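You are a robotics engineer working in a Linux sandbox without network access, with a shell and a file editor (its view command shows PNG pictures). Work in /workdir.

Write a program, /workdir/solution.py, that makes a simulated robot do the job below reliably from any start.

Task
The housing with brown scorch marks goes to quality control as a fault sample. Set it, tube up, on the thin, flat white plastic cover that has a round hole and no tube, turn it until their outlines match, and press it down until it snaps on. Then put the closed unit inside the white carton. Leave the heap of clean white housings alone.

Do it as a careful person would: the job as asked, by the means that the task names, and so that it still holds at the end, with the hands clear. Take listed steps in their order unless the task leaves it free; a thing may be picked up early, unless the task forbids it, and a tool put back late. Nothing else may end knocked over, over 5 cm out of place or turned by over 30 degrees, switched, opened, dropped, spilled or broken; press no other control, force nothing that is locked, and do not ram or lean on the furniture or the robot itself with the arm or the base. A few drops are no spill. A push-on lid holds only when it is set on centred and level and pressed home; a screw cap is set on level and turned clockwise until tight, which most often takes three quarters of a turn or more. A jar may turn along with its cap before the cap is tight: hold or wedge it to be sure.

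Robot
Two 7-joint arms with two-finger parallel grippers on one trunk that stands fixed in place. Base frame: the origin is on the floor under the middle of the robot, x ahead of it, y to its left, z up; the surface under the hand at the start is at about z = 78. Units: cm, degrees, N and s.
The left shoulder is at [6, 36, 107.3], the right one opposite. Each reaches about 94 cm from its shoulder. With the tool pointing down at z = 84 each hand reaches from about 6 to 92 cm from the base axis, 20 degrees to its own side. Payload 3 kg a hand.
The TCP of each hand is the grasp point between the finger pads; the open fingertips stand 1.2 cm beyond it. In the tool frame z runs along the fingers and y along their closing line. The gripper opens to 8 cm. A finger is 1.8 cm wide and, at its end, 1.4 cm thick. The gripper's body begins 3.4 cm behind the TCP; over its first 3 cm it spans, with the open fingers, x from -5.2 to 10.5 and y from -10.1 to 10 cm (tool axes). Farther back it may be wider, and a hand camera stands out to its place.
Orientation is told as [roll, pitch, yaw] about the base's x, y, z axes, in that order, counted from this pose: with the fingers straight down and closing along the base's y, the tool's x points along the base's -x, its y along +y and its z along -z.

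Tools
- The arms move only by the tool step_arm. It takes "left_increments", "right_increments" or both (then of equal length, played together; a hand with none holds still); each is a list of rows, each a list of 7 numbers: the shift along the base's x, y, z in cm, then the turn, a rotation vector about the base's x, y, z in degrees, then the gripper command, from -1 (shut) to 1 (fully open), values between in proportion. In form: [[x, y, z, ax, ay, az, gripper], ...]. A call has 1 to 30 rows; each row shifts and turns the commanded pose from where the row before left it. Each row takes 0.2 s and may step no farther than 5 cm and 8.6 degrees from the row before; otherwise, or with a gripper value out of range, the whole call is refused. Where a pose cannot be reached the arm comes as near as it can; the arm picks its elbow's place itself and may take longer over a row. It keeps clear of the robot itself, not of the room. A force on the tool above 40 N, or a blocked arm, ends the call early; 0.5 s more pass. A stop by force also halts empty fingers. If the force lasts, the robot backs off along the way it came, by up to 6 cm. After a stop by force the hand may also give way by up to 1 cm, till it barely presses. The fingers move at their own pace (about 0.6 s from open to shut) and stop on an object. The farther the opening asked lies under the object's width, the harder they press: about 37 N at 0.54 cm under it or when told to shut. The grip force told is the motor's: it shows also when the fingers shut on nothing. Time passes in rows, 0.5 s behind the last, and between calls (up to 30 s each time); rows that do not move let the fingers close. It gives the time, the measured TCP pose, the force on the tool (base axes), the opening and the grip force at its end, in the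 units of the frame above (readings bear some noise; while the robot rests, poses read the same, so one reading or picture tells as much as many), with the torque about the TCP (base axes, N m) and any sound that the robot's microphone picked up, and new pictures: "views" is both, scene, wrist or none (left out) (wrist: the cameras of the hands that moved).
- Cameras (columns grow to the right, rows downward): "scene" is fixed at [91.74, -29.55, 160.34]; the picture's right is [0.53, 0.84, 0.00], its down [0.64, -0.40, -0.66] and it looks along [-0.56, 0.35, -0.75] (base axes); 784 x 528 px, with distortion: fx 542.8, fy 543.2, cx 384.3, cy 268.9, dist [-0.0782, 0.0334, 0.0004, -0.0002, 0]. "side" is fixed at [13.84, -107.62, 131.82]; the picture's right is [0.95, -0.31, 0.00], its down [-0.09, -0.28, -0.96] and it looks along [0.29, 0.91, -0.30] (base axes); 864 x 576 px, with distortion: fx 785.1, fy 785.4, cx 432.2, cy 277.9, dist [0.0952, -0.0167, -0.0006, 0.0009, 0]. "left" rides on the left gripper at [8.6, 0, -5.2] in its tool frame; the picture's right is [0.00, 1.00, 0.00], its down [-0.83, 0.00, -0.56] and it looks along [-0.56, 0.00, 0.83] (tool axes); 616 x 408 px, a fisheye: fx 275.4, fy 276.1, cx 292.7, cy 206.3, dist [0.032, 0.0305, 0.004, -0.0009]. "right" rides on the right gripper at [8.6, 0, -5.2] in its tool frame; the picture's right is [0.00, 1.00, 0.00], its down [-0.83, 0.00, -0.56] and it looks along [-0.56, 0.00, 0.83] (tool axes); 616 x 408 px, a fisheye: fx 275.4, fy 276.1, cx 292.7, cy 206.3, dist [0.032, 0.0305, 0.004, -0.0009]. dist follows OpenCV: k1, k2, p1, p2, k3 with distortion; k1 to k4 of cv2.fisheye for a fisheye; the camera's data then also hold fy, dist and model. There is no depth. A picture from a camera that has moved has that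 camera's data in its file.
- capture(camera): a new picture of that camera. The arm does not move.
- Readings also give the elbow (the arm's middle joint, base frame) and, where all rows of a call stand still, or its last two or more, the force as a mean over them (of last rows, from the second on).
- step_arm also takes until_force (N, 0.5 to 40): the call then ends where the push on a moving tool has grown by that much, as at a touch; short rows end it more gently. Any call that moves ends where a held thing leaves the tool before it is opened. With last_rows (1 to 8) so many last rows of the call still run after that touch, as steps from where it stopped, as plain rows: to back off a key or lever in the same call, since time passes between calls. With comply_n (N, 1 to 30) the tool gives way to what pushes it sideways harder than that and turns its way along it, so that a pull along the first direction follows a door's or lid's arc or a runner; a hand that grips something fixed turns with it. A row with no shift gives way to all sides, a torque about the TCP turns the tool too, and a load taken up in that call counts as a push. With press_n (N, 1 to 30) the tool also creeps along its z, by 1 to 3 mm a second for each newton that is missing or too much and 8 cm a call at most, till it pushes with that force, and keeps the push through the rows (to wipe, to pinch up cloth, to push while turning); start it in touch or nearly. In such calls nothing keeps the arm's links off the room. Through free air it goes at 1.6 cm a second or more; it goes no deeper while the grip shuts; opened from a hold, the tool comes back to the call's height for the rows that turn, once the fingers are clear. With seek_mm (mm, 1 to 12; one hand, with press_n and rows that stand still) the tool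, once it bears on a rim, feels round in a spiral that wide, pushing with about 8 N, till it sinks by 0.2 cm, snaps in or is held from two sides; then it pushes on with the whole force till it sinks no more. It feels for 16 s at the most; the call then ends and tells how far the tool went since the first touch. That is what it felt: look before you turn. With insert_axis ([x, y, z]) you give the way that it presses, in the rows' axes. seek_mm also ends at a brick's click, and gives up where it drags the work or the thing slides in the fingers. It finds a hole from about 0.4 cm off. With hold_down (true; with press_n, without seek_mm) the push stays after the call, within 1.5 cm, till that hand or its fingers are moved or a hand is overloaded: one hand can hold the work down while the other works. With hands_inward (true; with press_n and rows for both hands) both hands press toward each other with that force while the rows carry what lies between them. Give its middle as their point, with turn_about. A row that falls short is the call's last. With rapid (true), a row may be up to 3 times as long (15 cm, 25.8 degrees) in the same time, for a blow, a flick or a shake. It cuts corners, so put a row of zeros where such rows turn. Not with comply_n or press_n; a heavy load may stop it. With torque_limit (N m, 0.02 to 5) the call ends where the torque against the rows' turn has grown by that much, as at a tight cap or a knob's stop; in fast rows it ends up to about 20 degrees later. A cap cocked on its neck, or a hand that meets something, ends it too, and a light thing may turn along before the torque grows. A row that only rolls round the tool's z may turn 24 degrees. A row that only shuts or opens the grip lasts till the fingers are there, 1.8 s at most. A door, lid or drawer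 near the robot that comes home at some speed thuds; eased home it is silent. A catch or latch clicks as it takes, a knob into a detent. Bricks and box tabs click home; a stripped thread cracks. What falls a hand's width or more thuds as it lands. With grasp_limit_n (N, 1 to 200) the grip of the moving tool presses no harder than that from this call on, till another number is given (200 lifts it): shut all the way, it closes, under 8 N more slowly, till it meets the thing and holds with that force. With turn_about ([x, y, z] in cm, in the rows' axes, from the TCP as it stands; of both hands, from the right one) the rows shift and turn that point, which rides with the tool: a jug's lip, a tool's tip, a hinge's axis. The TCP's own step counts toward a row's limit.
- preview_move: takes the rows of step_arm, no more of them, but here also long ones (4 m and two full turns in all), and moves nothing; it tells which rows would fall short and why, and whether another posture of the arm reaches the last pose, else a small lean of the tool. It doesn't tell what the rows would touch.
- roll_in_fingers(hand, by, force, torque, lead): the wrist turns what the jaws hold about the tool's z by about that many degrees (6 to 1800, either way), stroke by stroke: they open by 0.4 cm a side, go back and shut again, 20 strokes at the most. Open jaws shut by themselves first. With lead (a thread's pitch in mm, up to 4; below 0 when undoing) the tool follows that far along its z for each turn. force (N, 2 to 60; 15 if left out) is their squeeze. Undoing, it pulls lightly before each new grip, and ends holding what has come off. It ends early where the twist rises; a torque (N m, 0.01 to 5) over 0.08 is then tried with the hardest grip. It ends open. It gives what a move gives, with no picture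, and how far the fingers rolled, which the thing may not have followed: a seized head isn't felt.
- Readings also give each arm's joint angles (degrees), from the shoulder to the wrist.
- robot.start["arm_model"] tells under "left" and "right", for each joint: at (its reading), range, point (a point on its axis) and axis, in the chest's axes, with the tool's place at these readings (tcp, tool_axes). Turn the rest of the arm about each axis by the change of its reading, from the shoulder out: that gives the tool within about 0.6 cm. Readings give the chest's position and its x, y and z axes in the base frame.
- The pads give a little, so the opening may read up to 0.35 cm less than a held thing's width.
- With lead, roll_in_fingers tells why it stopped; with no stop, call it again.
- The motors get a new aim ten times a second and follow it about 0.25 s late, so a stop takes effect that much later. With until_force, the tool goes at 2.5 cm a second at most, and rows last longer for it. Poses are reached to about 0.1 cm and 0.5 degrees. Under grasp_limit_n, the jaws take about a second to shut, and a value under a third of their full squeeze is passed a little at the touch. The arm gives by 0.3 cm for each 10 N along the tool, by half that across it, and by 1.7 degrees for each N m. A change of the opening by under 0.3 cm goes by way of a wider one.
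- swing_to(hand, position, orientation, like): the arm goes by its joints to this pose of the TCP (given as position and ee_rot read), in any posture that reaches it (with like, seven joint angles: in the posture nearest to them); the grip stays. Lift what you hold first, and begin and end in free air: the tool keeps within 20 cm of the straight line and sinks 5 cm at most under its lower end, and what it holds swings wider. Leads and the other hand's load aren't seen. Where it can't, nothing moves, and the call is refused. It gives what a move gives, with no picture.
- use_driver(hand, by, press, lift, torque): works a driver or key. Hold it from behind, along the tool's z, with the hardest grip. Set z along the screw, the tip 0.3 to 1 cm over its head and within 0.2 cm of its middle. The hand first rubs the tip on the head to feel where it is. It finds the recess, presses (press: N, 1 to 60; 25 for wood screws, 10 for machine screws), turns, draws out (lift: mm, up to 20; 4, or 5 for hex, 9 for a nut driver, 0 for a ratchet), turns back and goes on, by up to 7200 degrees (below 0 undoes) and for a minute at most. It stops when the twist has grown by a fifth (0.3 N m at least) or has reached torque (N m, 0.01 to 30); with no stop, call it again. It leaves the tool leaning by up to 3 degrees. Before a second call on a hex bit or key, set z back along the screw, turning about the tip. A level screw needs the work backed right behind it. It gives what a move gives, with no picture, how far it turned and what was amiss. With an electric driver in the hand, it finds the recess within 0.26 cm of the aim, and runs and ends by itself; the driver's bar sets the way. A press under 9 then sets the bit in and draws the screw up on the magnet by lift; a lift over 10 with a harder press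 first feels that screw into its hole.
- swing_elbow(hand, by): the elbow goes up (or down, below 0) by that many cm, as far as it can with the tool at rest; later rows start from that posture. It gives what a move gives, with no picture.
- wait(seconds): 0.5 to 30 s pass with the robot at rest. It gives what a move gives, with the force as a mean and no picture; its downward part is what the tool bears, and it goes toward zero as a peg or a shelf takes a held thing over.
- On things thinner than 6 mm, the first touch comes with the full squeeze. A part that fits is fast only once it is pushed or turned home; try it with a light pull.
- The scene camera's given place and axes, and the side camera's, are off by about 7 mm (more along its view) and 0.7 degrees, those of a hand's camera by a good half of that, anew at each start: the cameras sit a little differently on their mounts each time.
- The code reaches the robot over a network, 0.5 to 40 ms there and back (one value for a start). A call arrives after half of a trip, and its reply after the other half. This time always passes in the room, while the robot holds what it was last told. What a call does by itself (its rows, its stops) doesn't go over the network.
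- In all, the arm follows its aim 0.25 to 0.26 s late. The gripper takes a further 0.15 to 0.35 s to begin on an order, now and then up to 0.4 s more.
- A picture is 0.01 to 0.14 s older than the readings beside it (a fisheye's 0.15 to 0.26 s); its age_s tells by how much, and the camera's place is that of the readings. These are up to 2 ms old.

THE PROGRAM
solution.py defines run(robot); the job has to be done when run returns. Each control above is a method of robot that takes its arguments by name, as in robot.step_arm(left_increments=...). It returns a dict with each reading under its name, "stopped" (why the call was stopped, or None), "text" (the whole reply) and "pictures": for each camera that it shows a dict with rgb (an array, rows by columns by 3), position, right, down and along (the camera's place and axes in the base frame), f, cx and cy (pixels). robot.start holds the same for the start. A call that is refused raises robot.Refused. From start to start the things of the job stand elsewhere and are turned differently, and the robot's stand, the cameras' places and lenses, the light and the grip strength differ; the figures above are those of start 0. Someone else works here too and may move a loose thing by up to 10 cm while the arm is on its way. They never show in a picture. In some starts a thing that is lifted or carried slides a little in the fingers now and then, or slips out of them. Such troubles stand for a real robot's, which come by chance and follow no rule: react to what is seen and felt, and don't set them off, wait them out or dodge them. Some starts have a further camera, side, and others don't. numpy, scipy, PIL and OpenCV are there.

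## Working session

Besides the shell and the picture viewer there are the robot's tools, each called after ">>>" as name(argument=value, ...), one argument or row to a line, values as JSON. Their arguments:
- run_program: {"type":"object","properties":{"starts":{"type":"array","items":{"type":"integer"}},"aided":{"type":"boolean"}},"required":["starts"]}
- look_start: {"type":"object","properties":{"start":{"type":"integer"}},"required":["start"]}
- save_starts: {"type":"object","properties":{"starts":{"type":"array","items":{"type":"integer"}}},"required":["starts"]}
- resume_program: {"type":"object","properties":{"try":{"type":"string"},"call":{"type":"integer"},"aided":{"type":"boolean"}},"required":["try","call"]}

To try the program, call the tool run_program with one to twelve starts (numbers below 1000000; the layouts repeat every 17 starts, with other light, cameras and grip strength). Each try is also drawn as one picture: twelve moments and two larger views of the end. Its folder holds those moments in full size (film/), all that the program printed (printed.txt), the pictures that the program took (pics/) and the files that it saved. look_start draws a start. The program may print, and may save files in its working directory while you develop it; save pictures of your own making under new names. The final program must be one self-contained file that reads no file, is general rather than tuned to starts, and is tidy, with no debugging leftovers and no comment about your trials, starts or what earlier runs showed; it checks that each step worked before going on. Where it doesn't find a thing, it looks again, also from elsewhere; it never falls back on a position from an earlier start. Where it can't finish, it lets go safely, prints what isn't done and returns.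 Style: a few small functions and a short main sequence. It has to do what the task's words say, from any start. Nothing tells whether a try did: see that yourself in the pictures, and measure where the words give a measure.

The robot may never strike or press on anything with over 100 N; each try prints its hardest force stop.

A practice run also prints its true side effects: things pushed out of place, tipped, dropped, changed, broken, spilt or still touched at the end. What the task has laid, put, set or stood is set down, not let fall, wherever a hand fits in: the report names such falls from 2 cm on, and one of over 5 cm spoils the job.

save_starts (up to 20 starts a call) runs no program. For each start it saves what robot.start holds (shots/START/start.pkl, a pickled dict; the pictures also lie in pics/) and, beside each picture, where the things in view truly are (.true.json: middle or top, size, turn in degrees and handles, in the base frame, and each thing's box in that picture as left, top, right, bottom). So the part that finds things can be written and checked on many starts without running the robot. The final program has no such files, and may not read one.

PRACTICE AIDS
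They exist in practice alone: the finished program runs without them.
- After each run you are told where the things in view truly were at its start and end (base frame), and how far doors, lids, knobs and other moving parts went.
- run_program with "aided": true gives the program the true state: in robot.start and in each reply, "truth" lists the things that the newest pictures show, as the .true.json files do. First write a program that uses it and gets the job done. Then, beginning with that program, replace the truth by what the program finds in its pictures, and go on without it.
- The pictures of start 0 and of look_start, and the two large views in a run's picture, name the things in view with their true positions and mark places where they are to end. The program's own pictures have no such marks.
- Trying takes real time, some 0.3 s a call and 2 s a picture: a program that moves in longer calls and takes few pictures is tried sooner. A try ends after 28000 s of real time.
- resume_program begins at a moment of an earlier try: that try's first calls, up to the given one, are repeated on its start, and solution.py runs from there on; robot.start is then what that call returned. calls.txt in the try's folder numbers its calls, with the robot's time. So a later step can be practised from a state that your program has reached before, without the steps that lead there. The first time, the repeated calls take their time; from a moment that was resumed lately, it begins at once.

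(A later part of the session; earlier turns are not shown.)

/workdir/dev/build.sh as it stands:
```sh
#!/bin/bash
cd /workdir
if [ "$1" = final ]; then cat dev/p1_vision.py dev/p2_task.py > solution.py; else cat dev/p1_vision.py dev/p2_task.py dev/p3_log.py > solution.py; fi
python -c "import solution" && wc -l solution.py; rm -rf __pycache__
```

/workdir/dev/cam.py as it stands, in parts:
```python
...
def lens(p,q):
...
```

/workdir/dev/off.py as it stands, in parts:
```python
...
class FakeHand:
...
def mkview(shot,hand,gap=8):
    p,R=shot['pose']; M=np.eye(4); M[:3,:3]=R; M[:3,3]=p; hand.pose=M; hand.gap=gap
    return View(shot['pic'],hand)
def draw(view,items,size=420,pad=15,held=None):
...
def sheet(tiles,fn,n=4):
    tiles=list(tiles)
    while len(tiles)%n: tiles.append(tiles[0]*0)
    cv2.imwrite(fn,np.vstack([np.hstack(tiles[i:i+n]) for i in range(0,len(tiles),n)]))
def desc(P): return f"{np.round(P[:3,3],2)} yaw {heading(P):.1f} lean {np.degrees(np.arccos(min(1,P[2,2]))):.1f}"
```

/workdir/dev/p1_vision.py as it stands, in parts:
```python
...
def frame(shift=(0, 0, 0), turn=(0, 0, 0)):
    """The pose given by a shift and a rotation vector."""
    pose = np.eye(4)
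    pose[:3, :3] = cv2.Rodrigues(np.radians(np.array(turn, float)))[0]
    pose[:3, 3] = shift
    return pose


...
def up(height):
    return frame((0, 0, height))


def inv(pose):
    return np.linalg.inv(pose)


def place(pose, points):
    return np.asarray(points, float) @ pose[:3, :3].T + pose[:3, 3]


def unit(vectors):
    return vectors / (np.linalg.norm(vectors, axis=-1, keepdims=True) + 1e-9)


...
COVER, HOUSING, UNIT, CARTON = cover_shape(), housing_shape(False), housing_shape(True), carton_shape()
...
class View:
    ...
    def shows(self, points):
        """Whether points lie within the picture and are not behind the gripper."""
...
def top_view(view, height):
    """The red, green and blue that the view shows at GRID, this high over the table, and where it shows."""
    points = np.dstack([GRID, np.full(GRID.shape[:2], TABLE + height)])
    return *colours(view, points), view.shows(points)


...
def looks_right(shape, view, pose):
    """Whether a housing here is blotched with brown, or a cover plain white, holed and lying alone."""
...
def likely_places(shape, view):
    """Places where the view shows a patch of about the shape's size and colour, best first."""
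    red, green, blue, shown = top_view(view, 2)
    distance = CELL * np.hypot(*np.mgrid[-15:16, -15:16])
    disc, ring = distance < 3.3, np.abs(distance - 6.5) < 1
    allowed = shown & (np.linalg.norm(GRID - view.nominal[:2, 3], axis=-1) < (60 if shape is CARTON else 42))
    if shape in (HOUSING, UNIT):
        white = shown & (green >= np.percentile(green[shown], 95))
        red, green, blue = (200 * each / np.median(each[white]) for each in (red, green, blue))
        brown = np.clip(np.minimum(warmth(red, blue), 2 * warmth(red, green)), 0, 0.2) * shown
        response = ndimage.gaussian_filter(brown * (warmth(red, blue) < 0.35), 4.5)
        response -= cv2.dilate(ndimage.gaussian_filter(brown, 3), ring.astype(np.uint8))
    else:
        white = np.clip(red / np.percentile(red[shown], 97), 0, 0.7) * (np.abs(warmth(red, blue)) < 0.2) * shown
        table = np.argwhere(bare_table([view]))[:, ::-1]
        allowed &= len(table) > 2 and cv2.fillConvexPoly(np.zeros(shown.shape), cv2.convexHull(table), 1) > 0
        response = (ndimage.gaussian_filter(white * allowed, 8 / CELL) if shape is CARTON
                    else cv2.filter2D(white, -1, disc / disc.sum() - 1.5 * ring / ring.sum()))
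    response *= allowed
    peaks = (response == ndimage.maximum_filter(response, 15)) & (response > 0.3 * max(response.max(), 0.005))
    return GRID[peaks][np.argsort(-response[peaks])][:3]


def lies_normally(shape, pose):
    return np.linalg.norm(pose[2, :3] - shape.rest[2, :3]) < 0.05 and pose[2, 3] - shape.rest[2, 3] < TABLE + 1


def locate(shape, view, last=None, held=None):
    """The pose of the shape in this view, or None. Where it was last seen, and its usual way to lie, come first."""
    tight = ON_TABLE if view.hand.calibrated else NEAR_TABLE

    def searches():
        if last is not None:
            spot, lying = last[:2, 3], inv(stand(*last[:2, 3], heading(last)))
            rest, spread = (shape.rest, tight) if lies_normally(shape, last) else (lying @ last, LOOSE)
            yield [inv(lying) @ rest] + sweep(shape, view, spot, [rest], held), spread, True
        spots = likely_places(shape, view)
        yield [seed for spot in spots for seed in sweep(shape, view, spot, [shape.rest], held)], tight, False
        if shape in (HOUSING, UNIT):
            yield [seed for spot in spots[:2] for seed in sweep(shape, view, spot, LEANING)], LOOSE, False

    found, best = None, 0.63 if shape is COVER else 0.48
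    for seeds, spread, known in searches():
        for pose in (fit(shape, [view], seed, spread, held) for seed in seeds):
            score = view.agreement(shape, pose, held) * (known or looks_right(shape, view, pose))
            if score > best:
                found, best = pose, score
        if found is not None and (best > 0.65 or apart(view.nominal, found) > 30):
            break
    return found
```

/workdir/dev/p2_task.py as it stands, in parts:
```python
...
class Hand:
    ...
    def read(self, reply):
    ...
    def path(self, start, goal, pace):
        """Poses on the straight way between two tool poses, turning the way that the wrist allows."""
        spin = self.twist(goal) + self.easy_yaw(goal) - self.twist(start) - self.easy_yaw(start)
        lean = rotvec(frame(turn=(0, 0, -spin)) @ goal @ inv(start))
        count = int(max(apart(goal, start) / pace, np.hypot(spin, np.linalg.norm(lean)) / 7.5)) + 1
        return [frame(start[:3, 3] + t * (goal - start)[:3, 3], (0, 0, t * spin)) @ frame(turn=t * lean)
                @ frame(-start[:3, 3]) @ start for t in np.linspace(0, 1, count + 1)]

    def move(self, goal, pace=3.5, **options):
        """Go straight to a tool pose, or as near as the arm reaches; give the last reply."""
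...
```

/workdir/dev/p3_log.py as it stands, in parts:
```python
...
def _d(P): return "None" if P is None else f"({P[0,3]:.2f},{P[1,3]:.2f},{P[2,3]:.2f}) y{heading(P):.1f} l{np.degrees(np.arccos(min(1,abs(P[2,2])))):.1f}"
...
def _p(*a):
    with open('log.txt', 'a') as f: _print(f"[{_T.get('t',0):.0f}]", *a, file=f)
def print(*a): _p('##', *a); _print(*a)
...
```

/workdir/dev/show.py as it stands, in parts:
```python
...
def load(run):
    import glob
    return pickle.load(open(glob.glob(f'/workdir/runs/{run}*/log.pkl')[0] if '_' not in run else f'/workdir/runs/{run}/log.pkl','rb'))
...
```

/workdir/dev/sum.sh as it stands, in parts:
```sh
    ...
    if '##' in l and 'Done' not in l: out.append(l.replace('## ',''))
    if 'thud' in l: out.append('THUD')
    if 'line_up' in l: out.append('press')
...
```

```bash
cd /workdir && cat > dev/t9.py <<'E'
import sys; sys.path.insert(0,'/workdir/dev')
from off import *
t=[]
for s,side in ((2,'right'),(7,'left'),(8,'right'),(6,'right')):
    S={x['tag']:x for x in pickle.load(open(f'runs/007_start{s}/shots.pkl','rb'))}
    v=mkview(S['survey_'+side],FakeHand()); p=locate(HOUSING,v) if s!=6 else None
    r,g,b,sh=top_view(v,2); white=sh&(g>=np.percentile(g[sh],95)); m=np.minimum(np.minimum(r,g),b); w2=sh&(m>=np.percentile(m[sh],95))
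    print(s,[np.median(c[white]).round() for c in (r,g,b)],[np.median(c[w2]).round() for c in (r,g,b)],likely_places(HOUSING,v).tolist(), None if p is None else desc(p))
    im=np.zeros((420,616,3),np.uint8); im[:408]=v.lens['rgb'][:,:,::-1]; t.append(im)
    t.append(np.pad(draw(v,[(HOUSING,p)]),((0,0),(0,196),(0,0))) if p is not None else im*0)
sheet(t[:6],'/tmp/a.png',2)
E
python dev/t9.py
```

```text
2 [np.float32(227.0), np.float32(202.0), np.float32(150.0)] [np.float32(195.0), np.float32(185.0), np.float32(192.0)] [[36.5, -2.5]] [34.13 -3.4  80.88] yaw 77.0 lean 24.4
7 [np.float32(209.0), np.float32(179.0), np.float32(122.0)] [np.float32(180.0), np.float32(165.0), np.float32(177.0)] [[30.0, 29.0]] [29.76 29.54 80.86] yaw 91.9 lean 31.4
8 [np.float32(230.0), np.float32(199.0), np.float32(138.0)] [np.float32(201.0), np.float32(186.0), np.float32(189.0)] [[36.0, -1.0]] [35.1  -1.58 80.79] yaw 75.7 lean 32.2
6 [np.float32(243.0), np.float32(205.0), np.float32(127.0)] [np.float32(211.0), np.float32(184.0), np.float32(172.0)] [[96.5, -3.5]] None
```

View /tmp/a.png

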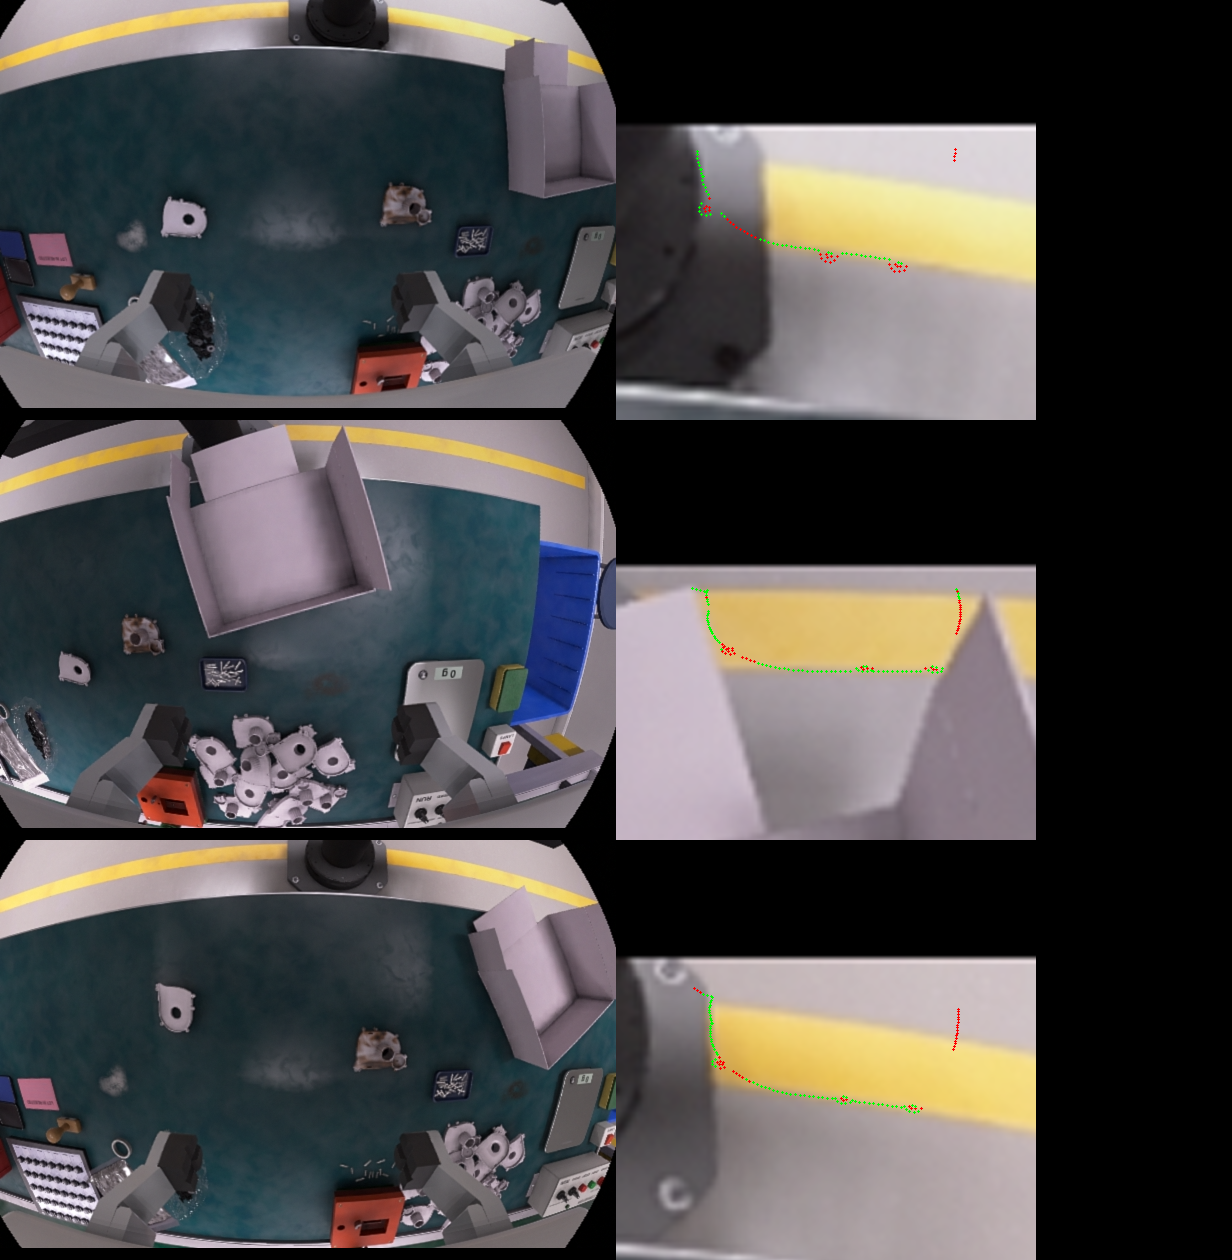

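```bash
cd /workdir && python - <<'E'
s=open('dev/p1_vision.py').read()
def rep(old,new):
    global s
    assert s.count(old)==1,old
    s=s.replace(old,new)
rep('''        white = shown & (green >= np.percentile(green[shown], 95))
''','''        grey = np.minimum(red, blue)
        white = shown & (grey >= np.percentile(grey[shown], 95))
''')
rep('''(known or looks_right(shape, view, pose))''','''(known or in_full_view(shape, view, pose) and looks_right(shape, view, pose))''')
rep('''def lies_normally''','''def in_full_view(shape, view, pose):
    return view.shows(place(pose, shape.points)).mean() > (0.4 if shape is CARTON else 0.9)


def lies_normally''')
open('dev/p1_vision.py','w').write(s)
E
dev/build.sh && time python dev/t2.py
```

```text
950 solution.py
0 R | housing r[0]/1 0.65 | c cover r[0]/3 0.83 |  carton r[0]/3 0.64
0 L | housing r[0]/1 0.60 | c cover r[]/3 none |  carton r[0]/2 0.68
1 R | housing r[0]/1 0.58 | c cover r[0]/3 0.81 |  carton r[]/3 -
1 L | housing r[0]/2 0.57 | c cover r[]/3 none |  carton r[0]/2 0.76
2 R | housing r[0]/1 0.62 | c cover r[0]/3 0.83 |  carton r[0]/3 0.72
2 L | housing r[0]/1 0.61 | c cover r[]/3 none |  carton r[0]/2 0.78
3 R | housing r[0]/1 0.61 | c cover r[0]/3 0.80 |  carton r[0]/2 0.86
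3 L | housing r[0]/2 0.57 | c cover r[]/3 none |  carton r[0]/1 0.81
4 R | housing r[0]/1 0.61 | c cover r[0]/3 0.79 |  carton r[0]/2 0.65
4 L | housing r[0]/1 0.57 | c cover r[]/3 none |  carton r[0]/2 0.74
5 R | housing r[0]/1 0.56 | c cover r[0]/3 0.73 |  carton r[0]/3 0.67
5 L | housing r[0]/1 0.61 | c cover r[]/3 none |  carton r[0]/3 0.77
6 R | housing r[0]/2 0.55 | c cover r[0]/3 0.76 |  carton r[]/3 -
6 L | housing r[0]/1 0.54 | c cover r[]/3 none |  carton r[0]/2 0.71
7 R | housing r[0]/1 0.67 | c cover r[0]/3 0.75 |  carton r[0]/3 0.75
7 L | housing r[0]/1 0.60 | c cover r[]/3 none |  carton r[0]/3 0.72
8 R | housing r[0]/1 0.65 | c cover r[0]/3 0.81 |  carton r[0]/3 0.70
8 L | housing r[0]/1 0.56 | c cover r[]/3 none |  carton r[0]/2 0.73
real	2m35.623s
user	2m30.859s
sys	0m4.935s
```

```bash
cd /workdir && cat > dev/x2.py <<'E'


# ================================================================ development: let parts fall, to practise the recovery
_X = {}
_carry0, _run0 = carry, run
def _fall(hand, why):
    _p('FALL', why, _d(hand.pose @ hand.held)); hand.robot.step_arm(**{hand.side + '_increments': [[0,0,0,0,0,0,0.0]] * 3})
    hand.read(hand.robot.wait(seconds=1))
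def carry(bench, hand, goal):
    rng = _X['rng']; caller = __import__('sys')._getframe(1).f_code.co_name
    if caller == 'close_unit' and _X.pop('housing', None):
        h = rng.choice([0, 0, -2.3, -4.7]); off = rng.normal(size=2); off *= (rng.choice([0, 2, 4, 6]) if h == 0 else 0) / np.linalg.norm(off)
        _carry0(bench, hand, frame((*off, 0)) @ goal)
        if h: hand.move(goal @ inv(hand.grasp) @ up(h) @ hand.grasp, 1)
        _fall(hand, f'housing h{5.5 + h:.1f} off {np.round(off,1)}')
    if caller == 'pack_unit' and _X.pop('unit', None):
        off = unit((hand.pose - goal)[:2, 3]) * rng.choice([0, 4, 8, 11, 13])
        _carry0(bench, hand, frame((*off, 0)) @ goal)
        _fall(hand, f'unit off {np.round(off,1)} in carton frame {_d(inv(bench.carton) @ hand.pose @ hand.held)}')
    _carry0(bench, hand, goal)
def run(robot):
    _X.update(rng=np.random.default_rng(int(abs(robot.start['right_position'][0] * 1000 + robot.start['left_position'][1] * 77)) + SEED), housing=True, unit=True)
    _run0(robot)
SEED = 0
E
cat dev/p1_vision.py dev/p2_task.py dev/p3_log.py dev/x2.py > solution.py; sed -i "s/if 'thud' in l/if 'FALL' in l: out.append(l)\n    if 'thud' in l/" dev/sum.sh; sed -i 's/\[:600\]/[:900]/' dev/sum.sh
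```

```text
(no output)
```

>>> run_program(
  starts=[11,0,2,3,4,7],
  aided=true,
)

```text
start 11: the program ran to its end; ended at 713 s after 296 calls; force stops 0; side effects: none; picture: runs/015_start11/film.png
truly, at the start (base frame, cm): plastic cover middle [72.1, -21.3, 78.9], turned -112.0 degrees; white carton middle [71.2, 21.2, 82.6], turned -176.0 degrees; carton top flap middle [72.3, 9.4, 89.7], turned to -6.0 degrees (shut 90.0, open -6.0)
truly, at the end (base frame, cm): plastic cover middle [74.4, 18.5, 79.1], turned -68.0 degrees; white carton middle [71.2, 21.2, 82.6], turned -176.0 degrees; carton top flap middle [72.3, 9.4, 89.7], turned to -6.0 degrees (shut 90.0, open -6.0); scorched housing middle [74.4, 19.5, 81.6], turned -68.0 degrees; carton end flap middle [85.5, 23.1, 79.4], turned to 14.6 degrees (shut 90.0, open 12.0); carton side flap middle [84.0, 33.0, 82.1], turned to 14.0 degrees (shut 90.0, open 14.0); steel pin middle [88.4, 17.6, 78.6], turned 57.0 degrees; steel pin middle [88.3, 15.6, 78.6], turned -131.0 degrees; steel pin middle [88.7, 16.1, 78.6], turned -159.0 degrees; steel pin middle [89.7, 16.9, 78.9], turned 166.0 degrees; steel pin middle [88.6, 14.7, 78.6], turned 87.0 degrees; steel pin middle [89.6, 17.6, 78.6], turned 13.0 degrees; steel pin middle [88.4, 12.8, 78.6], turned 7.0 degrees; steel pin middle [89.9, 15.3, 78.8], turned 151.0 degrees; steel pin middle [90.0, 15.6, 78.6], turned -146.0 degrees; steel pin middle [88.8, 12.9, 78.6], turned 2.0 degrees
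truly, parts that move: carton top flap turns from 90 (shut) to -6 (open) degrees: -6 at the start, -6 to -6 on the way, -6 at the end; carton side flap turns from 90 (shut) to 14 (open) degrees: 14 at the start, 14 to 14 on the way, 14 at the end; carton end flap turns from 90 (shut) to 12 (open) degrees: 14.7 at the start, 14.6 to 14.7 on the way, 14.6 at the end
Setback: the tube is not between the fingers.
Setback: the housing lay on the cover.
Setback: the tube is not between the fingers.
Done: the closed unit lies in the carton.

start 0: the program ran to its end; ended at 419 s after 211 calls; force stops 0; side effects: none; picture: runs/015_start0/film.png
truly, at the start (base frame, cm): plastic cover middle [53.3, -19.9, 78.9], turned 12.0 degrees; white carton middle [50.3, 16.2, 82.6], turned -9.0 degrees; carton top flap middle [51.9, 28.0, 89.7], turned to -6.0 degrees (shut 90.0, open -6.0); pin dish middle [75.0, 10.0, 78.7], turned -90.0 degrees; scorched housing middle [68.0, -5.3, 79.7], turned -90.0 degrees; carton side flap middle [35.2, 7.6, 82.1], turned to 14.0 degrees (shut 90.0, open 14.0); carton end flap middle [35.9, 17.6, 79.1], turned to 11.0 degrees (shut 90.0, open 12.0); plastic housing middle [86.8, 14.9, 79.7], turned -81.0 degrees; plastic housing middle [89.9, 23.2, 80.2], turned -56.0 degrees; plastic housing middle [92.5, 14.2, 81.8], turned 3.0 degrees; plastic housing middle [90.5, 6.5, 79.7], turned 30.0 degrees; bench scale tare button middle [75.4, 45.5, 79.9], slid to -0.0 (shut 0.0, open 0.2); plastic housing middle [92.3, 29.5, 79.7], turned -150.0 degrees
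truly, at the end (base frame, cm): plastic cover middle [48.0, 15.1, 79.1], turned 23.0 degrees; white carton middle [50.3, 16.2, 82.6], turned -9.0 degrees; carton top flap middle [51.9, 28.0, 89.7], turned to -6.0 degrees (shut 90.0, open -6.0); scorched housing middle [46.9, 15.0, 81.6], turned 22.0 degrees; carton side flap middle [35.2, 7.6, 82.1], turned to 14.0 degrees (shut 90.0, open 14.0); carton end flap middle [35.9, 17.6, 79.1], turned to 10.7 degrees (shut 90.0, open 12.0); steel pin middle [74.7, 11.9, 78.9], turned 166.0 degrees; pin dish middle [75.0, 10.0, 78.7], turned -90.0 degrees; steel pin middle [76.2, 12.2, 78.8], turned -13.0 degrees
truly, parts that move: carton top flap turns from 90 (shut) to -6 (open) degrees: -6 at the start, -6 to -6 on the way, -6 at the end; carton side flap turns from 90 (shut) to 14 (open) degrees: 14 at the start, 14 to 14 on the way, 14 at the end; carton end flap turns from 90 (shut) to 12 (open) degrees: 11 at the start, 10.7 to 11 on the way, 10.7 at the end; bench scale tare button slides from 0 (shut) to 2 (open) mm: -0 at the start, -0 to -0 on the way, -0 at the end; press ram slides from -1 (shut) to 47 (open) mm: -0 at the start, -0 to -0 on the way, -0 at the end
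Setback: the tube is not between the fingers.
Setback: the housing lay on the cover.
Setback: the tube is not between the fingers.
Done: the closed unit lies in the carton.

start 2: the program ran to its end; ended at 1239 s after 377 calls; force stops 0; side effects: none; picture: runs/015_start2/film.png
truly, at the start (base frame, cm): plastic cover middle [70.2, -38.9, 78.9], turned -100.0 degrees; white carton middle [53.0, 33.0, 82.6], turned 9.0 degrees; carton top flap middle [51.0, 44.7, 89.7], turned to -6.0 degrees (shut 90.0, open -6.0); carton side flap middle [41.2, 20.3, 82.1], turned to 14.0 degrees (shut 90.0, open 14.0); pin dish middle [75.0, 15.0, 78.7], turned -90.0 degrees; carton end flap middle [38.9, 30.1, 79.1], turned to 11.0 degrees (shut 90.0, open 12.0); scorched housing middle [68.0, -0.3, 79.7], turned -90.0 degrees; plastic housing middle [86.8, 19.9, 79.7], turned -81.0 degrees; plastic housing middle [89.9, 28.2, 80.2], turned -56.0 degrees
truly, at the end (base frame, cm): plastic cover middle [58.2, 16.8, 81.9], turned 122.0 degrees; white carton middle [53.0, 33.0, 82.6], turned 9.0 degrees; carton top flap middle [51.0, 44.8, 89.7], turned to -6.0 degrees (shut 90.0, open -6.0); scorched housing middle [56.9, 15.1, 80.1], turned 122.0 degrees; bench scale tare button middle [75.4, 50.5, 79.9], slid to -0.0 (shut 0.0, open 0.2); plastic housing middle [89.9, 28.2, 80.2], turned -56.0 degrees
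truly, parts that move: carton top flap turns from 90 (shut) to -6 (open) degrees: -6 at the start, -6 to -6 on the way, -6 at the end; carton side flap turns from 90 (shut) to 14 (open) degrees: 14 at the start, 14 to 14 on the way, 14 at the end; carton end flap turns from 90 (shut) to 12 (open) degrees: 11 at the start, 10.6 to 11 on the way, 10.6 at the end; press ram slides from -1 (shut) to 47 (open) mm: -0 at the start, -0 to -0 on the way, -0 at the end; bench scale tare button slides from 0 (shut) to 2 (open) mm: -0 at the start, -0 to -0 on the way, -0 at the end
Setback: the tube is not between the fingers.
Setback: the housing lay on the cover.
Setback: the tube is not between the fingers.
Setback: the carton or the scorched housing is not to be seen.
Setback: the carton or the scorched housing is not to be seen.
Setback: the carton or the scorched housing is not to be seen.
Not done: the unit is closed, but not set down in the carton.

start 3: the program ran to its end; ended at 1463 s after 464 calls; force stops 0; side effects: carton was pushed out of place; picture: runs/015_start3/film.png
truly, at the start (base frame, cm): plastic cover middle [78.6, -14.5, 78.9], turned 19.0 degrees; white carton middle [59.8, 22.2, 82.6], turned -90.0 degrees; carton top flap middle [71.7, 22.4, 89.7], turned to -6.0 degrees (shut 90.0, open -6.0); carton side flap middle [49.0, 35.9, 82.1], turned to 14.0 degrees (shut 90.0, open 14.0); carton end flap middle [59.0, 36.6, 79.1], turned to 11.0 degrees (shut 90.0, open 12.0); bench scale tare button middle [70.4, 40.5, 79.9], slid to -0.0 (shut 0.0, open 0.2); steel pin middle [68.4, 7.6, 78.6], turned 57.0 degrees; steel pin middle [69.6, 7.6, 78.6], turned 13.0 degrees; steel pin middle [69.7, 6.9, 78.9], turned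 166.0 degrees; steel pin middle [71.2, 7.2, 78.8], turned -13.0 degrees; steel pin middle [71.3, 7.3, 78.6], turned -118.0 degrees; steel pin middle [68.7, 6.1, 78.6], turned -159.0 degrees; plastic housing middle [84.9, 18.2, 80.2], turned -56.0 degrees; steel pin middle [70.4, 6.5, 78.6], turned -163.0 degrees; steel pin middle [68.3, 5.6, 78.6], turned -131.0 degrees; steel pin middle [69.9, 5.4, 78.8], turned 151.0 degrees
truly, at the end (base frame, cm): plastic cover middle [63.3, 13.4, 79.1], turned 83.0 degrees; white carton middle [59.2, 16.8, 82.6], turned -86.0 degrees; carton top flap middle [71.1, 17.8, 89.7], turned to -6.1 degrees (shut 90.0, open -6.0); scorched housing middle [62.7, 12.4, 81.6], turned 84.0 degrees; steel pin middle [68.4, 5.5, 78.6], turned 61.0 degrees; steel pin middle [69.8, 5.1, 78.8], turned 167.0 degrees; steel pin middle [69.6, 5.5, 78.6], turned 17.0 degrees; steel pin middle [68.9, 3.9, 78.6], turned -155.0 degrees; steel pin middle [68.5, 3.4, 78.6], turned -128.0 degrees; steel pin middle [71.3, 5.4, 78.6], turned -114.0 degrees; steel pin middle [71.2, 4.8, 78.7], turned -8.0 degrees; steel pin middle [70.6, 4.4, 78.6], turned -159.0 degrees; steel pin middle [70.2, 3.2, 78.8], turned 154.0 degrees; steel pin middle [70.2, 3.5, 78.6], turned -142.0 degrees; steel pin middle [68.8, 2.4, 78.6], turned 91.0 degrees; steel pin middle [70.1, 2.8, 78.6], turned 36.0 degrees
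truly, parts that move: carton top flap turns from 90 (shut) to -6 (open) degrees: -6 at the start, -6.1 to -6 on the way, -6.1 at the end; carton side flap turns from 90 (shut) to 14 (open) degrees: 14 at the start, 14 to 14 on the way, 14 at the end; carton end flap turns from 90 (shut) to 12 (open) degrees: 11 at the start, -0 to 11 on the way, -0 at the end; bench scale tare button slides from 0 (shut) to 2 (open) mm: -0 at the start, -0 to -0 on the way, -0 at the end; press ram slides from -1 (shut) to 47 (open) mm: -0 at the start, -0 to -0 on the way, -0 at the end; press lever turns from 0 (shut) to 128 (open) degrees: -0 at the start, -0 to -0 on the way, -0 at the end; direction switch turns from 0 (shut) to 90 (open) degrees: 0 at the start, 0 to 0 on the way, 0 at the end
Setback: the tube is not between the fingers.
Setback: the housing lay on the cover.
Setback: the tube is not between the fingers.
Setback: the fingers met something on the way down.
Setback: the fingers met something on the way down.
Setback: the fingers met something on the way down.
Setback: the fingers met something on the way down.
Setback: the fingers met something on the way down.
Setback: the fingers met something on the way down.
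Setback: the fingers met something on the way down.
Setback: the fingers met something on the way down.
Setback: the fingers met something on the way down.
Setback: the fingers met something on the way down.
Setback: the fingers met something on the way down.
Setback: the fingers met something on the way down.
Setback: the fingers met something on the way down.
Not done: the unit is closed, but not set down in the carton.

start 4: the program ran to its end; ended at 576 s after 269 calls; force stops 0; side effects: none; picture: runs/015_start4/film.png
truly, at the start (base frame, cm): plastic cover middle [78.8, -26.5, 78.9], turned -122.0 degrees; white carton middle [51.9, 18.1, 82.6], turned 167.0 degrees; carton top flap middle [49.4, 6.5, 89.7], turned to -6.0 degrees (shut 90.0, open -6.0); carton side flap middle [67.6, 25.6, 82.1], turned to 14.0 degrees (shut 90.0, open 14.0); carton end flap middle [66.1, 15.6, 79.1], turned to 11.0 degrees (shut 90.0, open 12.0); pin dish middle [75.0, 10.0, 78.7], turned -90.0 degrees; scorched housing middle [68.0, -5.3, 79.7], turned -90.0 degrees; plastic housing middle [86.8, 14.9, 79.7], turned -81.0 degrees; plastic housing middle [89.9, 23.2, 80.2], turned -56.0 degrees; plastic housing middle [92.5, 14.2, 81.8], turned 3.0 degrees; plastic housing middle [90.5, 6.5, 79.7], turned 30.0 degrees; bench scale tare button middle [75.4, 45.5, 79.9], slid to -0.0 (shut 0.0, open 0.2)
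truly, at the end (base frame, cm): plastic cover middle [53.1, 15.9, 79.1], turned 156.0 degrees; white carton middle [51.9, 18.1, 82.6], turned 167.0 degrees; carton top flap middle [49.3, 6.4, 89.7], turned to -7.0 degrees (shut 90.0, open -6.0); scorched housing middle [53.9, 15.1, 81.6], turned 155.0 degrees; carton end flap middle [66.2, 15.4, 78.4], turned to 0.8 degrees (shut 90.0, open 12.0); carton side flap middle [67.6, 25.4, 82.1], turned to 13.9 degrees (shut 90.0, open 14.0); steel pin middle [73.4, 13.4, 78.6], turned -115.0 degrees; steel pin middle [73.5, 12.6, 78.6], turned 59.0 degrees; steel pin middle [73.6, 10.9, 78.6], turned -145.0 degrees; steel pin middle [73.9, 11.2, 78.6], turned -156.0 degrees; steel pin middle [73.7, 9.7, 78.6], turned 88.0 degrees; steel pin middle [73.5, 7.9, 78.6], turned 8.0 degrees; steel pin middle [74.9, 12.0, 78.8], turned 167.0 degrees; steel pin middle [74.7, 12.6, 78.6], turned 15.0 degrees; steel pin middle [74.1, 8.0, 78.6], turned 3.0 degrees; steel pin middle [75.2, 10.7, 78.6], turned -144.0 degrees
truly, parts that move: carton top flap turns from 90 (shut) to -6 (open) degrees: -6 at the start, -7 to -6 on the way, -7 at the end; carton side flap turns from 90 (shut) to 14 (open) degrees: 14 at the start, 13.9 to 14 on the way, 13.9 at the end; carton end flap turns from 90 (shut) to 12 (open) degrees: 11 at the start, 0.8 to 11 on the way, 0.8 at the end; bench scale tare button slides from 0 (shut) to 2 (open) mm: -0 at the start, -0 to -0 on the way, -0 at the end; press ram slides from -1 (shut) to 47 (open) mm: -0 at the start, -0 to -0 on the way, -0 at the end
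Setback: the tube is not between the fingers.
Setback: the housing lay on the cover.
Setback: the tube is not between the fingers.
Setback: the tube is not between the fingers.
Setback: the left hand did not get through (stopped in row 1 (left hand): the held thing left the tool; the commanded pose is now the measured one).
Setback: a thing is no longer where it was seen.
Done: the closed unit lies in the carton.

start 7: the program ran to its end; ended at 1043 s after 318 calls; force stops 0; side effects: none; picture: runs/015_start7/film.png
truly, at the start (base frame, cm): plastic cover middle [70.0, -18.3, 78.9], turned -107.0 degrees; white carton middle [48.3, 24.2, 82.6], turned 15.0 degrees; carton top flap middle [44.9, 35.6, 89.7], turned to -6.0 degrees (shut 90.0, open -6.0); scorched housing middle [63.0, -0.3, 79.7], turned -90.0 degrees; carton side flap middle [38.0, 10.1, 82.1], turned to 14.0 degrees (shut 90.0, open 14.0); black pawl middle [83.6, -36.7, 78.6], turned -159.0 degrees; carton end flap middle [34.6, 19.6, 79.1], turned to 11.0 degrees (shut 90.0, open 12.0); black pawl middle [83.5, -37.9, 78.4], turned -79.0 degrees; black pawl middle [82.8, -39.3, 78.2], turned -14.0 degrees; black pawl middle [85.0, -37.0, 78.6], turned 66.0 degrees; black pawl middle [84.3, -39.1, 78.6], turned -135.0 degrees; steel pin middle [68.4, 17.6, 78.6], turned 57.0 degrees; black pawl middle [84.0, -40.5, 78.8], turned -120.0 degrees; steel pin middle [68.7, 16.1, 78.6], turned -159.0 degrees; steel pin middle [68.3, 15.6, 78.6], turned -131.0 degrees; steel pin middle [69.7, 16.9, 78.9], turned 166.0 degrees
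truly, at the end (base frame, cm): plastic cover middle [52.9, 28.8, 82.1], turned 150.0 degrees; white carton middle [48.3, 24.2, 82.6], turned 15.0 degrees; carton top flap middle [44.9, 35.6, 89.7], turned to -6.0 degrees (shut 90.0, open -6.0); scorched housing middle [52.6, 26.8, 80.3], turned 149.0 degrees; plastic housing middle [84.9, 28.2, 80.2], turned -56.0 degrees; steel pin middle [69.7, 16.9, 78.9], turned 166.0 degrees; steel pin middle [68.4, 17.6, 78.6], turned 57.0 degrees; steel pin middle [69.6, 17.6, 78.6], turned 13.0 degrees; steel pin middle [71.2, 17.2, 78.8], turned -13.0 degrees; bench scale tare button middle [70.4, 50.5, 79.9], slid to -0.0 (shut 0.0, open 0.2); steel pin middle [71.3, 17.3, 78.6], turned -118.0 degrees; plastic housing middle [87.3, 34.5, 79.7], turned -150.0 degrees; steel pin middle [70.4, 16.5, 78.6], turned -163.0 degrees; steel pin middle [68.7, 16.1, 78.6], turned -159.0 degrees; steel pin middle [69.9, 15.4, 78.8], turned 151.0 degrees; steel pin middle [68.3, 15.6, 78.6], turned -131.0 degrees
truly, parts that move: carton top flap turns from 90 (shut) to -6 (open) degrees: -6 at the start, -6 to -6 on the way, -6 at the end; carton side flap turns from 90 (shut) to 14 (open) degrees: 14 at the start, 14 to 14 on the way, 14 at the end; carton end flap turns from 90 (shut) to 12 (open) degrees: 11 at the start, 10.7 to 11 on the way, 10.7 at the end; bench scale tare button slides from 0 (shut) to 2 (open) mm: -0 at the start, -0 to -0 on the way, -0 at the end; press ram slides from -1 (shut) to 47 (open) mm: -0 at the start, -0 to -0 on the way, -0 at the end
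Setback: the tube is not between the fingers.
Setback: the housing lay on the cover.
Setback: the tube is not between the fingers.
Setback: the carton or the scorched housing is not to be seen.
Setback: the carton or the scorched housing is not to be seen.
Setback: the carton or the scorched housing is not to be seen.
Not done: the unit is closed, but not set down in the carton.
```

```bash
cd /workdir && dev/sum.sh 015 | sed 's/no-[a-z]*@v[0-9]* //g'; grep -n -A28 "FALL unit" runs/015_start3/log.txt; grep -A32 "FALL unit" runs/015_start4/log.txt
```

```text
start0 pick [62] FALL housing h5.5 off [-2.   0.3] (49.43,-18.34,85.30) y11.8 l12.9 [65] Setback: the tube is not between the fingers. pick down [249] Setback: the housing lay on the cover. pick press snap [343] FALL unit off [ 0.4 -4. ] in carton frame (-1.31,-1.81,18.18) y17.9 l12.9 (48.51,14.62,96.02) y9.9 l12.9 [346] Setback: the tube is not between the fingers. pick down | car0.53 hou0.49 cov0.83 hol0.75 uni0.54
start2 pick [62] FALL housing h0.8 off [-0.  0.] (69.97,-37.59,80.29) y-100.7 l13.1 [65] Setback: the tube is not between the fingers. pick down [244] Setback: the housing lay on the cover. pick press snap down pick [409] FALL unit off [  0.3 -11. ] in carton frame (-3.86,-12.99,18.50) y-101.8 l12.9 (51.07,19.56,96.51) y-93.0 l12.8 [412] Setback: the tube is not between the fingers. [725] Setback: the carton or the scorched housing is not to be seen. [962] Setback: the carton or the scorched housing is not to be | car0.68 hou0.49 cov0.83 hol0.74 uni0.59
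start3 pick [61] FALL housing h3.2 off [-0. -0.] (76.44,-14.65,83.04) y19.5 l12.5 [64] Setback: the tube is not between the fingers. pick down [240] Setback: the housing lay on the cover. pick press snap [333] FALL unit off [ 3.1 -7.4] in carton frame (4.92,3.24,17.69) y168.1 l13.3 (63.14,17.89,96.10) y78.2 l13.4 [336] Setback: the tube is not between the fingers. [401] Setback: the fingers met something on the way down. [512] Setback: the fingers met something on the way down. [650] Setback: the fingers met something on the way down. [746] Setback: the fingers met something on the way down. [840] Setback: the fingers met something on the way down. [949] Setback: the fingers m | car0.71 hou0.58 cov0.82 hol0.70 uni0.49
start4 pick [62] FALL housing h3.2 off [-0.  0.] (80.61,-26.22,82.74) y-123.0 l13.1 [65] Setback: the tube is not between the fingers. pick down [237] Setback: the housing lay on the cover. pick press snap [330] FALL unit off [  7.  -10.9] in carton frame (-10.57,9.09,17.64) y77.9 l12.4 (60.15,6.64,95.91) y-115.1 l12.5 [333] Setback: the tube is not between the fingers. pick [398] Setback: the tube is not between the fingers. [398] Setback: the left hand did not get through (stopped in row 1 (left hand): the held thing left the tool; the commanded pose is now the measured one). pick [475] Setback: a thing is no longer where it was seen. down pick down | car0.54 hou0.58 cov0.81 hol0.73 uni0.53
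start7 pick [57] FALL housing h0.8 off [-0. -0.] (70.70,-17.20,80.61) y-108.0 l12.7 [60] Setback: the tube is not between the fingers. pick down [245] Setback: the housing lay on the cover. pick press snap [334] FALL unit off [ 4.3 -6.7] in carton frame (-0.00,-7.76,17.96) y-143.7 l12.7 (50.28,16.51,96.27) y-127.8 l12.5 [337] Setback: the tube is not between the fingers. [565] Setback: the carton or the scorched housing is not to be seen. [837] Setback: the carton or the scorched housing is not to be seen. no-un | car0.75 hou0.61 cov0.76 hol0.82
start11 pick down pick [202] FALL housing h0.8 off [ 0. -0.] (72.73,-20.58,80.25) y-112.6 l12.9 [205] Setback: the tube is not between the fingers. pick down [393] Setback: the housing lay on the cover. pick press snap down pick [564] FALL unit off [-0. -0.] in carton frame (-2.58,-0.00,18.06) y-168.0 l12.6 (73.71,21.45,96.16) y16.2 l12.8 [567] Setback: the tube is not between the fingers. pick down | car0.66 cov0.82 hou0.61 hol0.70 uni0.53
61:[333] FALL unit off [ 3.1 -7.4] in carton frame (4.92,3.24,17.69) y168.1 l13.3 (63.14,17.89,96.10) y78.2 l13.4
62-[336] ## Setback: the tube is not between the fingers.
63-[344] v28 r carton (59.37,22.33,78.10) y-89.4 l0.2 0.82
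64-[344] v28 r unit None 
65-[365] v29 l unit (63.59,18.43,79.61) y78.6 l12.9 0.51
66-[365] best_grasp left strain 1.28 lean 10 twist [55] reach [24]
67-[374] v30 l unit (63.71,17.76,80.13) y78.1 l12.7 0.65
68-[378] v31 l unit (63.62,18.19,80.20) y78.3 l12.6 0.67
69-[383] v32 l unit (63.34,18.40,80.16) y78.2 l13.0 0.76
70-[383] inspect [-0.36 -0.18  0.41  0.16 -0.24  0.18] (63.30,17.98,79.72) y78.0 l12.7
71-[383] best_grasp right strain 1.56 lean 0 twist [60] reach [5]
72-[383] best_grasp left strain 1.37 lean 0 twist [46] reach [21]
73-[383] best_grasp left strain 1.37 lean 0 twist [46] reach [21]
74-[383] best_grasp right strain 1.56 lean 0 twist [60] reach [5]
75-[383] best_grasp left strain 1.37 lean 0 twist [46] reach [21]
76-[383] best_grasp left strain 1.37 lean 0 twist [46] reach [21]
77-[390] v33 l unit (63.32,18.01,79.69) y78.1 l12.8 0.71
78-[397] v34 l unit (63.36,17.98,79.69) y78.5 l12.7 0.68
79-[401]    left [] stopped in row 2 (left hand): TOUCH [62.2, 17.16, 85.88] [-0.9, 0.9, -0.5] 4.99
80-[401] ## Setback: the fingers met something on the way down.
81-[418] v35 r carton (59.40,21.96,78.07) y-89.7 l0.2 0.77
82-[418] v35 r unit None 
83-[457] v36 l unit (63.27,17.61,79.65) y77.1 l12.8 0.53
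84-[457] best_grasp left strain 1.29 lean 10 twist [46] reach [18]
85-[464] v37 l unit (63.29,17.66,79.71) y77.6 l12.7 0.65
86-[464] inspect [-0.36 -0.18  0.41  0.16 -0.24  0.18] (63.29,17.66,79.71) y77.6 l12.7
87-[464] best_grasp right strain 1.43 lean 10 twist [0] reach [7]
88-[464] best_grasp left strain 1.35 lean 0 twist [66] reach [21]
89-[464] best_grasp left strain 1.35 lean 0 twist [66] reach [21]
[330] FALL unit off [  7.  -10.9] in carton frame (-10.57,9.09,17.64) y77.9 l12.4 (60.15,6.64,95.91) y-115.1 l12.5
[333] ## Setback: the tube is not between the fingers.
[339] v28 r carton (51.88,18.05,78.03) y166.5 l0.3 0.72
[339] v28 r unit (75.23,6.93,80.58) y-149.1 l6.4 0.57
[339] best_grasp left strain 0.13 lean 0 twist [29] reach [4]
[364] v29 l unit (75.26,7.51,80.42) y-148.5 l4.4 0.81
[369] v30 l unit (75.10,7.30,80.41) y-148.5 l4.1 0.82
[375] v31 l unit (75.13,6.98,80.45) y-148.5 l4.2 0.84
[375] inspect [ 0.27  0.21  0.06  0.06 -0.03  0.12] (75.39,7.21,80.47) y-148.6 l4.3
[375] best_grasp left strain 0.06 lean 10 twist [34] reach [6]
[375] best_grasp left strain 0.06 lean 10 twist [34] reach [6]
[380] v32 l unit (75.40,7.22,80.45) y-148.6 l4.2 0.82
[387] v33 l unit (75.37,7.23,80.46) y-148.7 l4.1 0.82
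[395] pick gap 2.46
[395] place_in_carton left strain 0.24 (-2.50,2.00,1.87) y-24.0 l12.8 wall 3.2
[398] ## Setback: the tube is not between the fingers.
[398]    left [] stopped in row 1 (left hand): the held thing left the tool [74.14, 7.74, 99.04] [-1.2, 0.4, -0.2] 0.03
[398] ## Setback: the left hand did not get through (stopped in row 1 (left hand): the held thing left the tool; the commanded pose is now the measured one).
[407] v34 r carton (51.87,18.05,78.03) y166.6 l0.3 0.71
[407] v34 r unit (76.18,12.25,79.68) y-103.0 l12.8 0.53
[407] best_grasp left strain 0.13 lean 10 twist [46] reach [5]
[420] v35 l unit (75.90,11.67,80.74) y-103.1 l7.6 0.85
[420] inspect [ 0.27  0.21  0.06  0.06 -0.03  0.12] (75.90,11.67,80.74) y-103.1 l7.6
[420] best_grasp left strain 0.08 lean 10 twist [41] reach [7]
[420] best_grasp left strain 0.08 lean 10 twist [41] reach [7]
[454] v36 l unit (75.90,11.70,80.75) y-103.0 l7.3 0.87
[461] v37 l unit (75.91,11.75,80.74) y-103.0 l7.1 0.85
[470] pick gap 2.45
[470] place_in_carton left strain 0.27 (-2.50,2.00,1.87) y6.0 l12.8 wall 3.0
[475] v38 l carton None 
[475] ## Setback: a thing is no longer where it was seen.
[493]    left [] stopped in row 14 (left hand): TOUCH [51.01, -19.22, 82.78] [0.8, 0.4, 0.8] 2.45
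[496] set_down (50.50,-19.00,79.67) y-160.0 l12.8
```

```bash
cd /workdir && python - <<'E'
import cv2,numpy as np
t=[cv2.imread(f'runs/015_start{s}/film.png')[600:] for s in (2,3,7)]
cv2.imwrite('/tmp/a.png',np.vstack(t))
E
```

```text
(no output)
```

View /tmp/a.png

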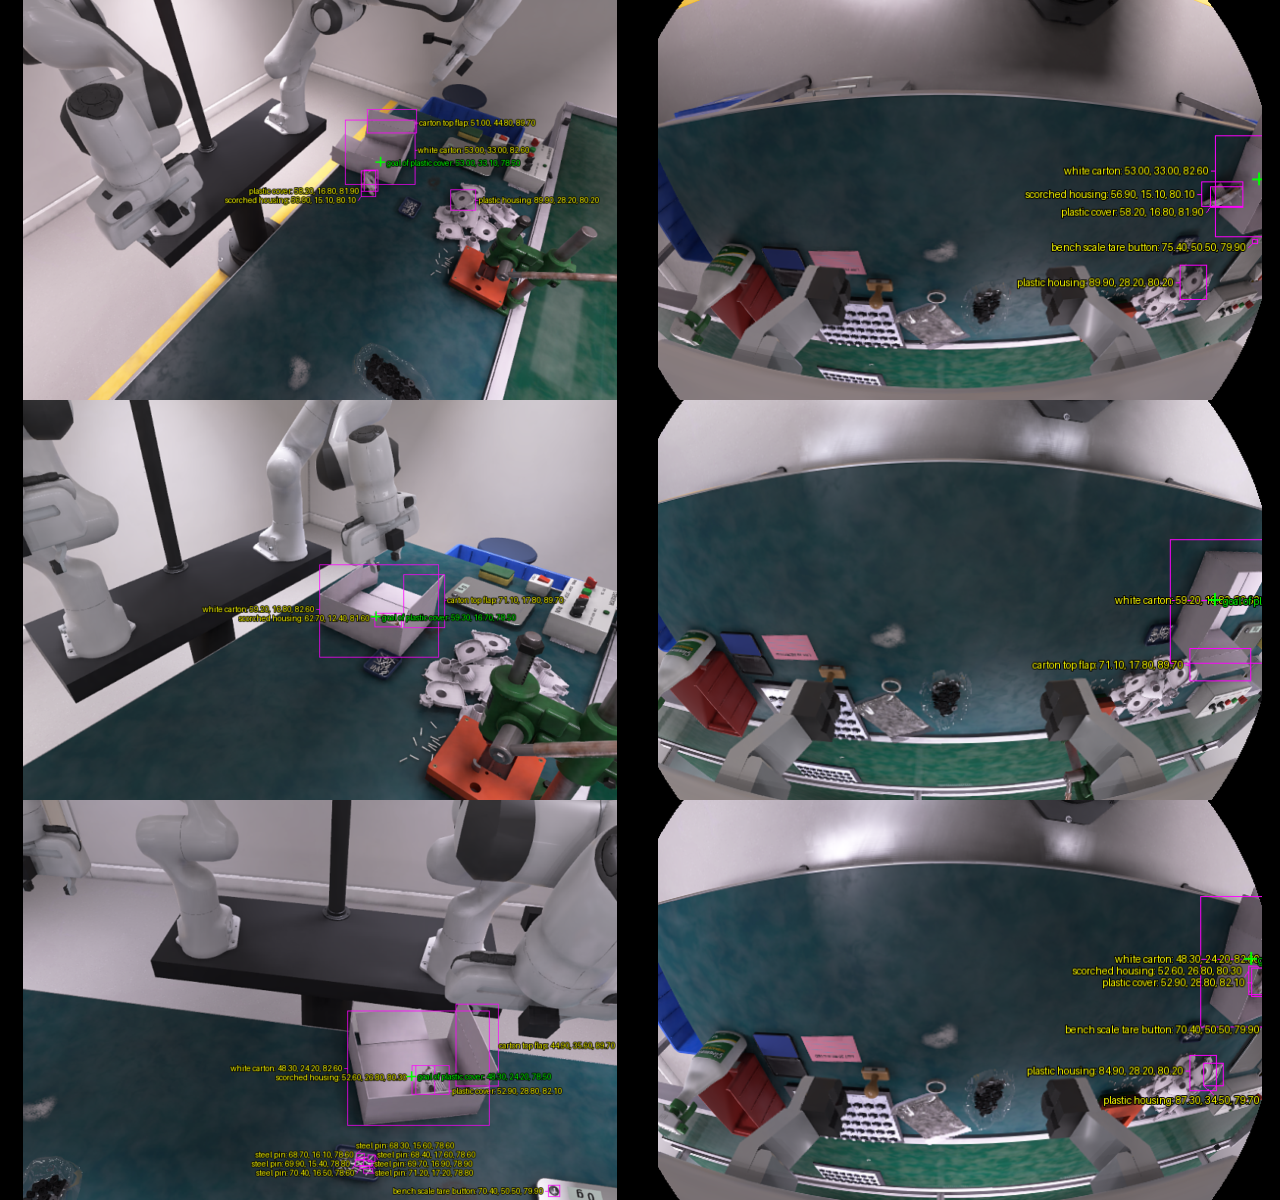

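```bash
cd /workdir && for d in runs/009* runs/01[0-5]*; do [ -f $d/log.txt ] && grep -B3 "left the tool" $d/log.txt | grep -E "pick gap|left the tool|snap" | grep -v "row 1 (" | sed "s|^|$(basename $d) |; s/stopped in //; s/the held thing left the tool//" | cut -c1-130; done | head -60
```

```text
010_start8 [57] pick gap 2.45
010_start8 [60]    right ['heard: thud'] row 9 (right hand):  [65.7, -23.01, 90.31] [-0.5, -2.4, -0.9] 0.0
011_start13 [94] pick gap 2.45
011_start13 [95]    right [] row 2 (right hand):  [48.1, -6.0, 87.39] [0.4, 0.4, 0.6] 0.02
011_start18 [150] pick gap 2.51
011_start18 [152]    left [] row 5 (left hand):  [56.08, -13.67, 99.25] [0.2, 0.3, -0.5] 0.03
011_start18 [191] pick gap 2.51
011_start18 [194]    left ['heard: thud'] row 4 (left hand):  [56.97, -6.64, 98.92] [-1.1, 1.3, 1.0] 0.0
011_start18 [234] pick gap 2.51
011_start19 [102]    right [] row 9 (right hand):  [56.04, -20.87, 86.34] [0.2, 0.6, 0.6] 0.0
011_start19 [211]    right [] row 2 (left hand):  [41.98, -49.99, 113.86] [0.2, 0.0, 0.4] 7.99
011_start20 [46] pick gap 2.53
011_start20 [48]    right [] row 2 (right hand):  [63.07, -10.01, 86.97] [1.0, 0.0, 0.5] 0.0
011_start20 [122] pick gap 2.52
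011_start20 [125]    right [] row 8 (right hand):  [69.22, -12.59, 87.29] [0.0, -1.3, -1.5] 0.01
012_start20 [251]    right [] row 3 (right hand):  [62.94, -15.38, 84.88] [0.9, -1.2, -0.1] 0.01
012_start21 [132]    right [] row 3 (right hand):  [68.02, -7.48, 84.54] [-0.9, 1.1, 0.6] 0.02
013_start1 [90]    right [] row 2 (right hand):  [68.06, -0.21, 84.41] [0.8, -0.1, 0.9] 0.65
013_start1 [198]    right [] row 3 (right hand):  [67.87, -2.88, 84.29] [-0.6, -1.0, -0.2] 0.98
013_start1 [305]    right [] row 3 (right hand):  [68.01, -2.91, 84.31] [0.2, -0.6, 0.8] 0.45
013_start1 [408]    right [] row 2 (right hand):  [68.11, -1.36, 84.3] [0.7, -1.4, -0.1] 0.98
013_start1 [523]    right [] row 4 (right hand):  [67.94, -0.13, 84.32] [-0.6, -0.5, 0.4] 0.34
013_start1 [547]    right [] row 4 (right hand):  [68.01, -8.06, 84.94] [0.1, 0.8, 0.9] 0.27
013_start20 [88]    right [] row 4 (right hand):  [63.09, -14.24, 84.34] [0.1, -0.4, -0.4] 0.0
013_start20 [215]    right [] row 4 (right hand):  [63.08, -13.89, 84.9] [-0.3, 1.8, 0.9] 0.0
013_start20 [393]    right [] row 4 (right hand):  [63.02, -18.08, 84.32] [-0.3, -0.2, 0.4] 0.0
014_start16 [52] pick gap 2.46
014_start16 [54]    right [] row 6 (right hand):  [72.98, -9.91, 97.05] [-1.0, -0.2, 1.2] 0.0
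015_start4 [395] pick gap 2.46
```

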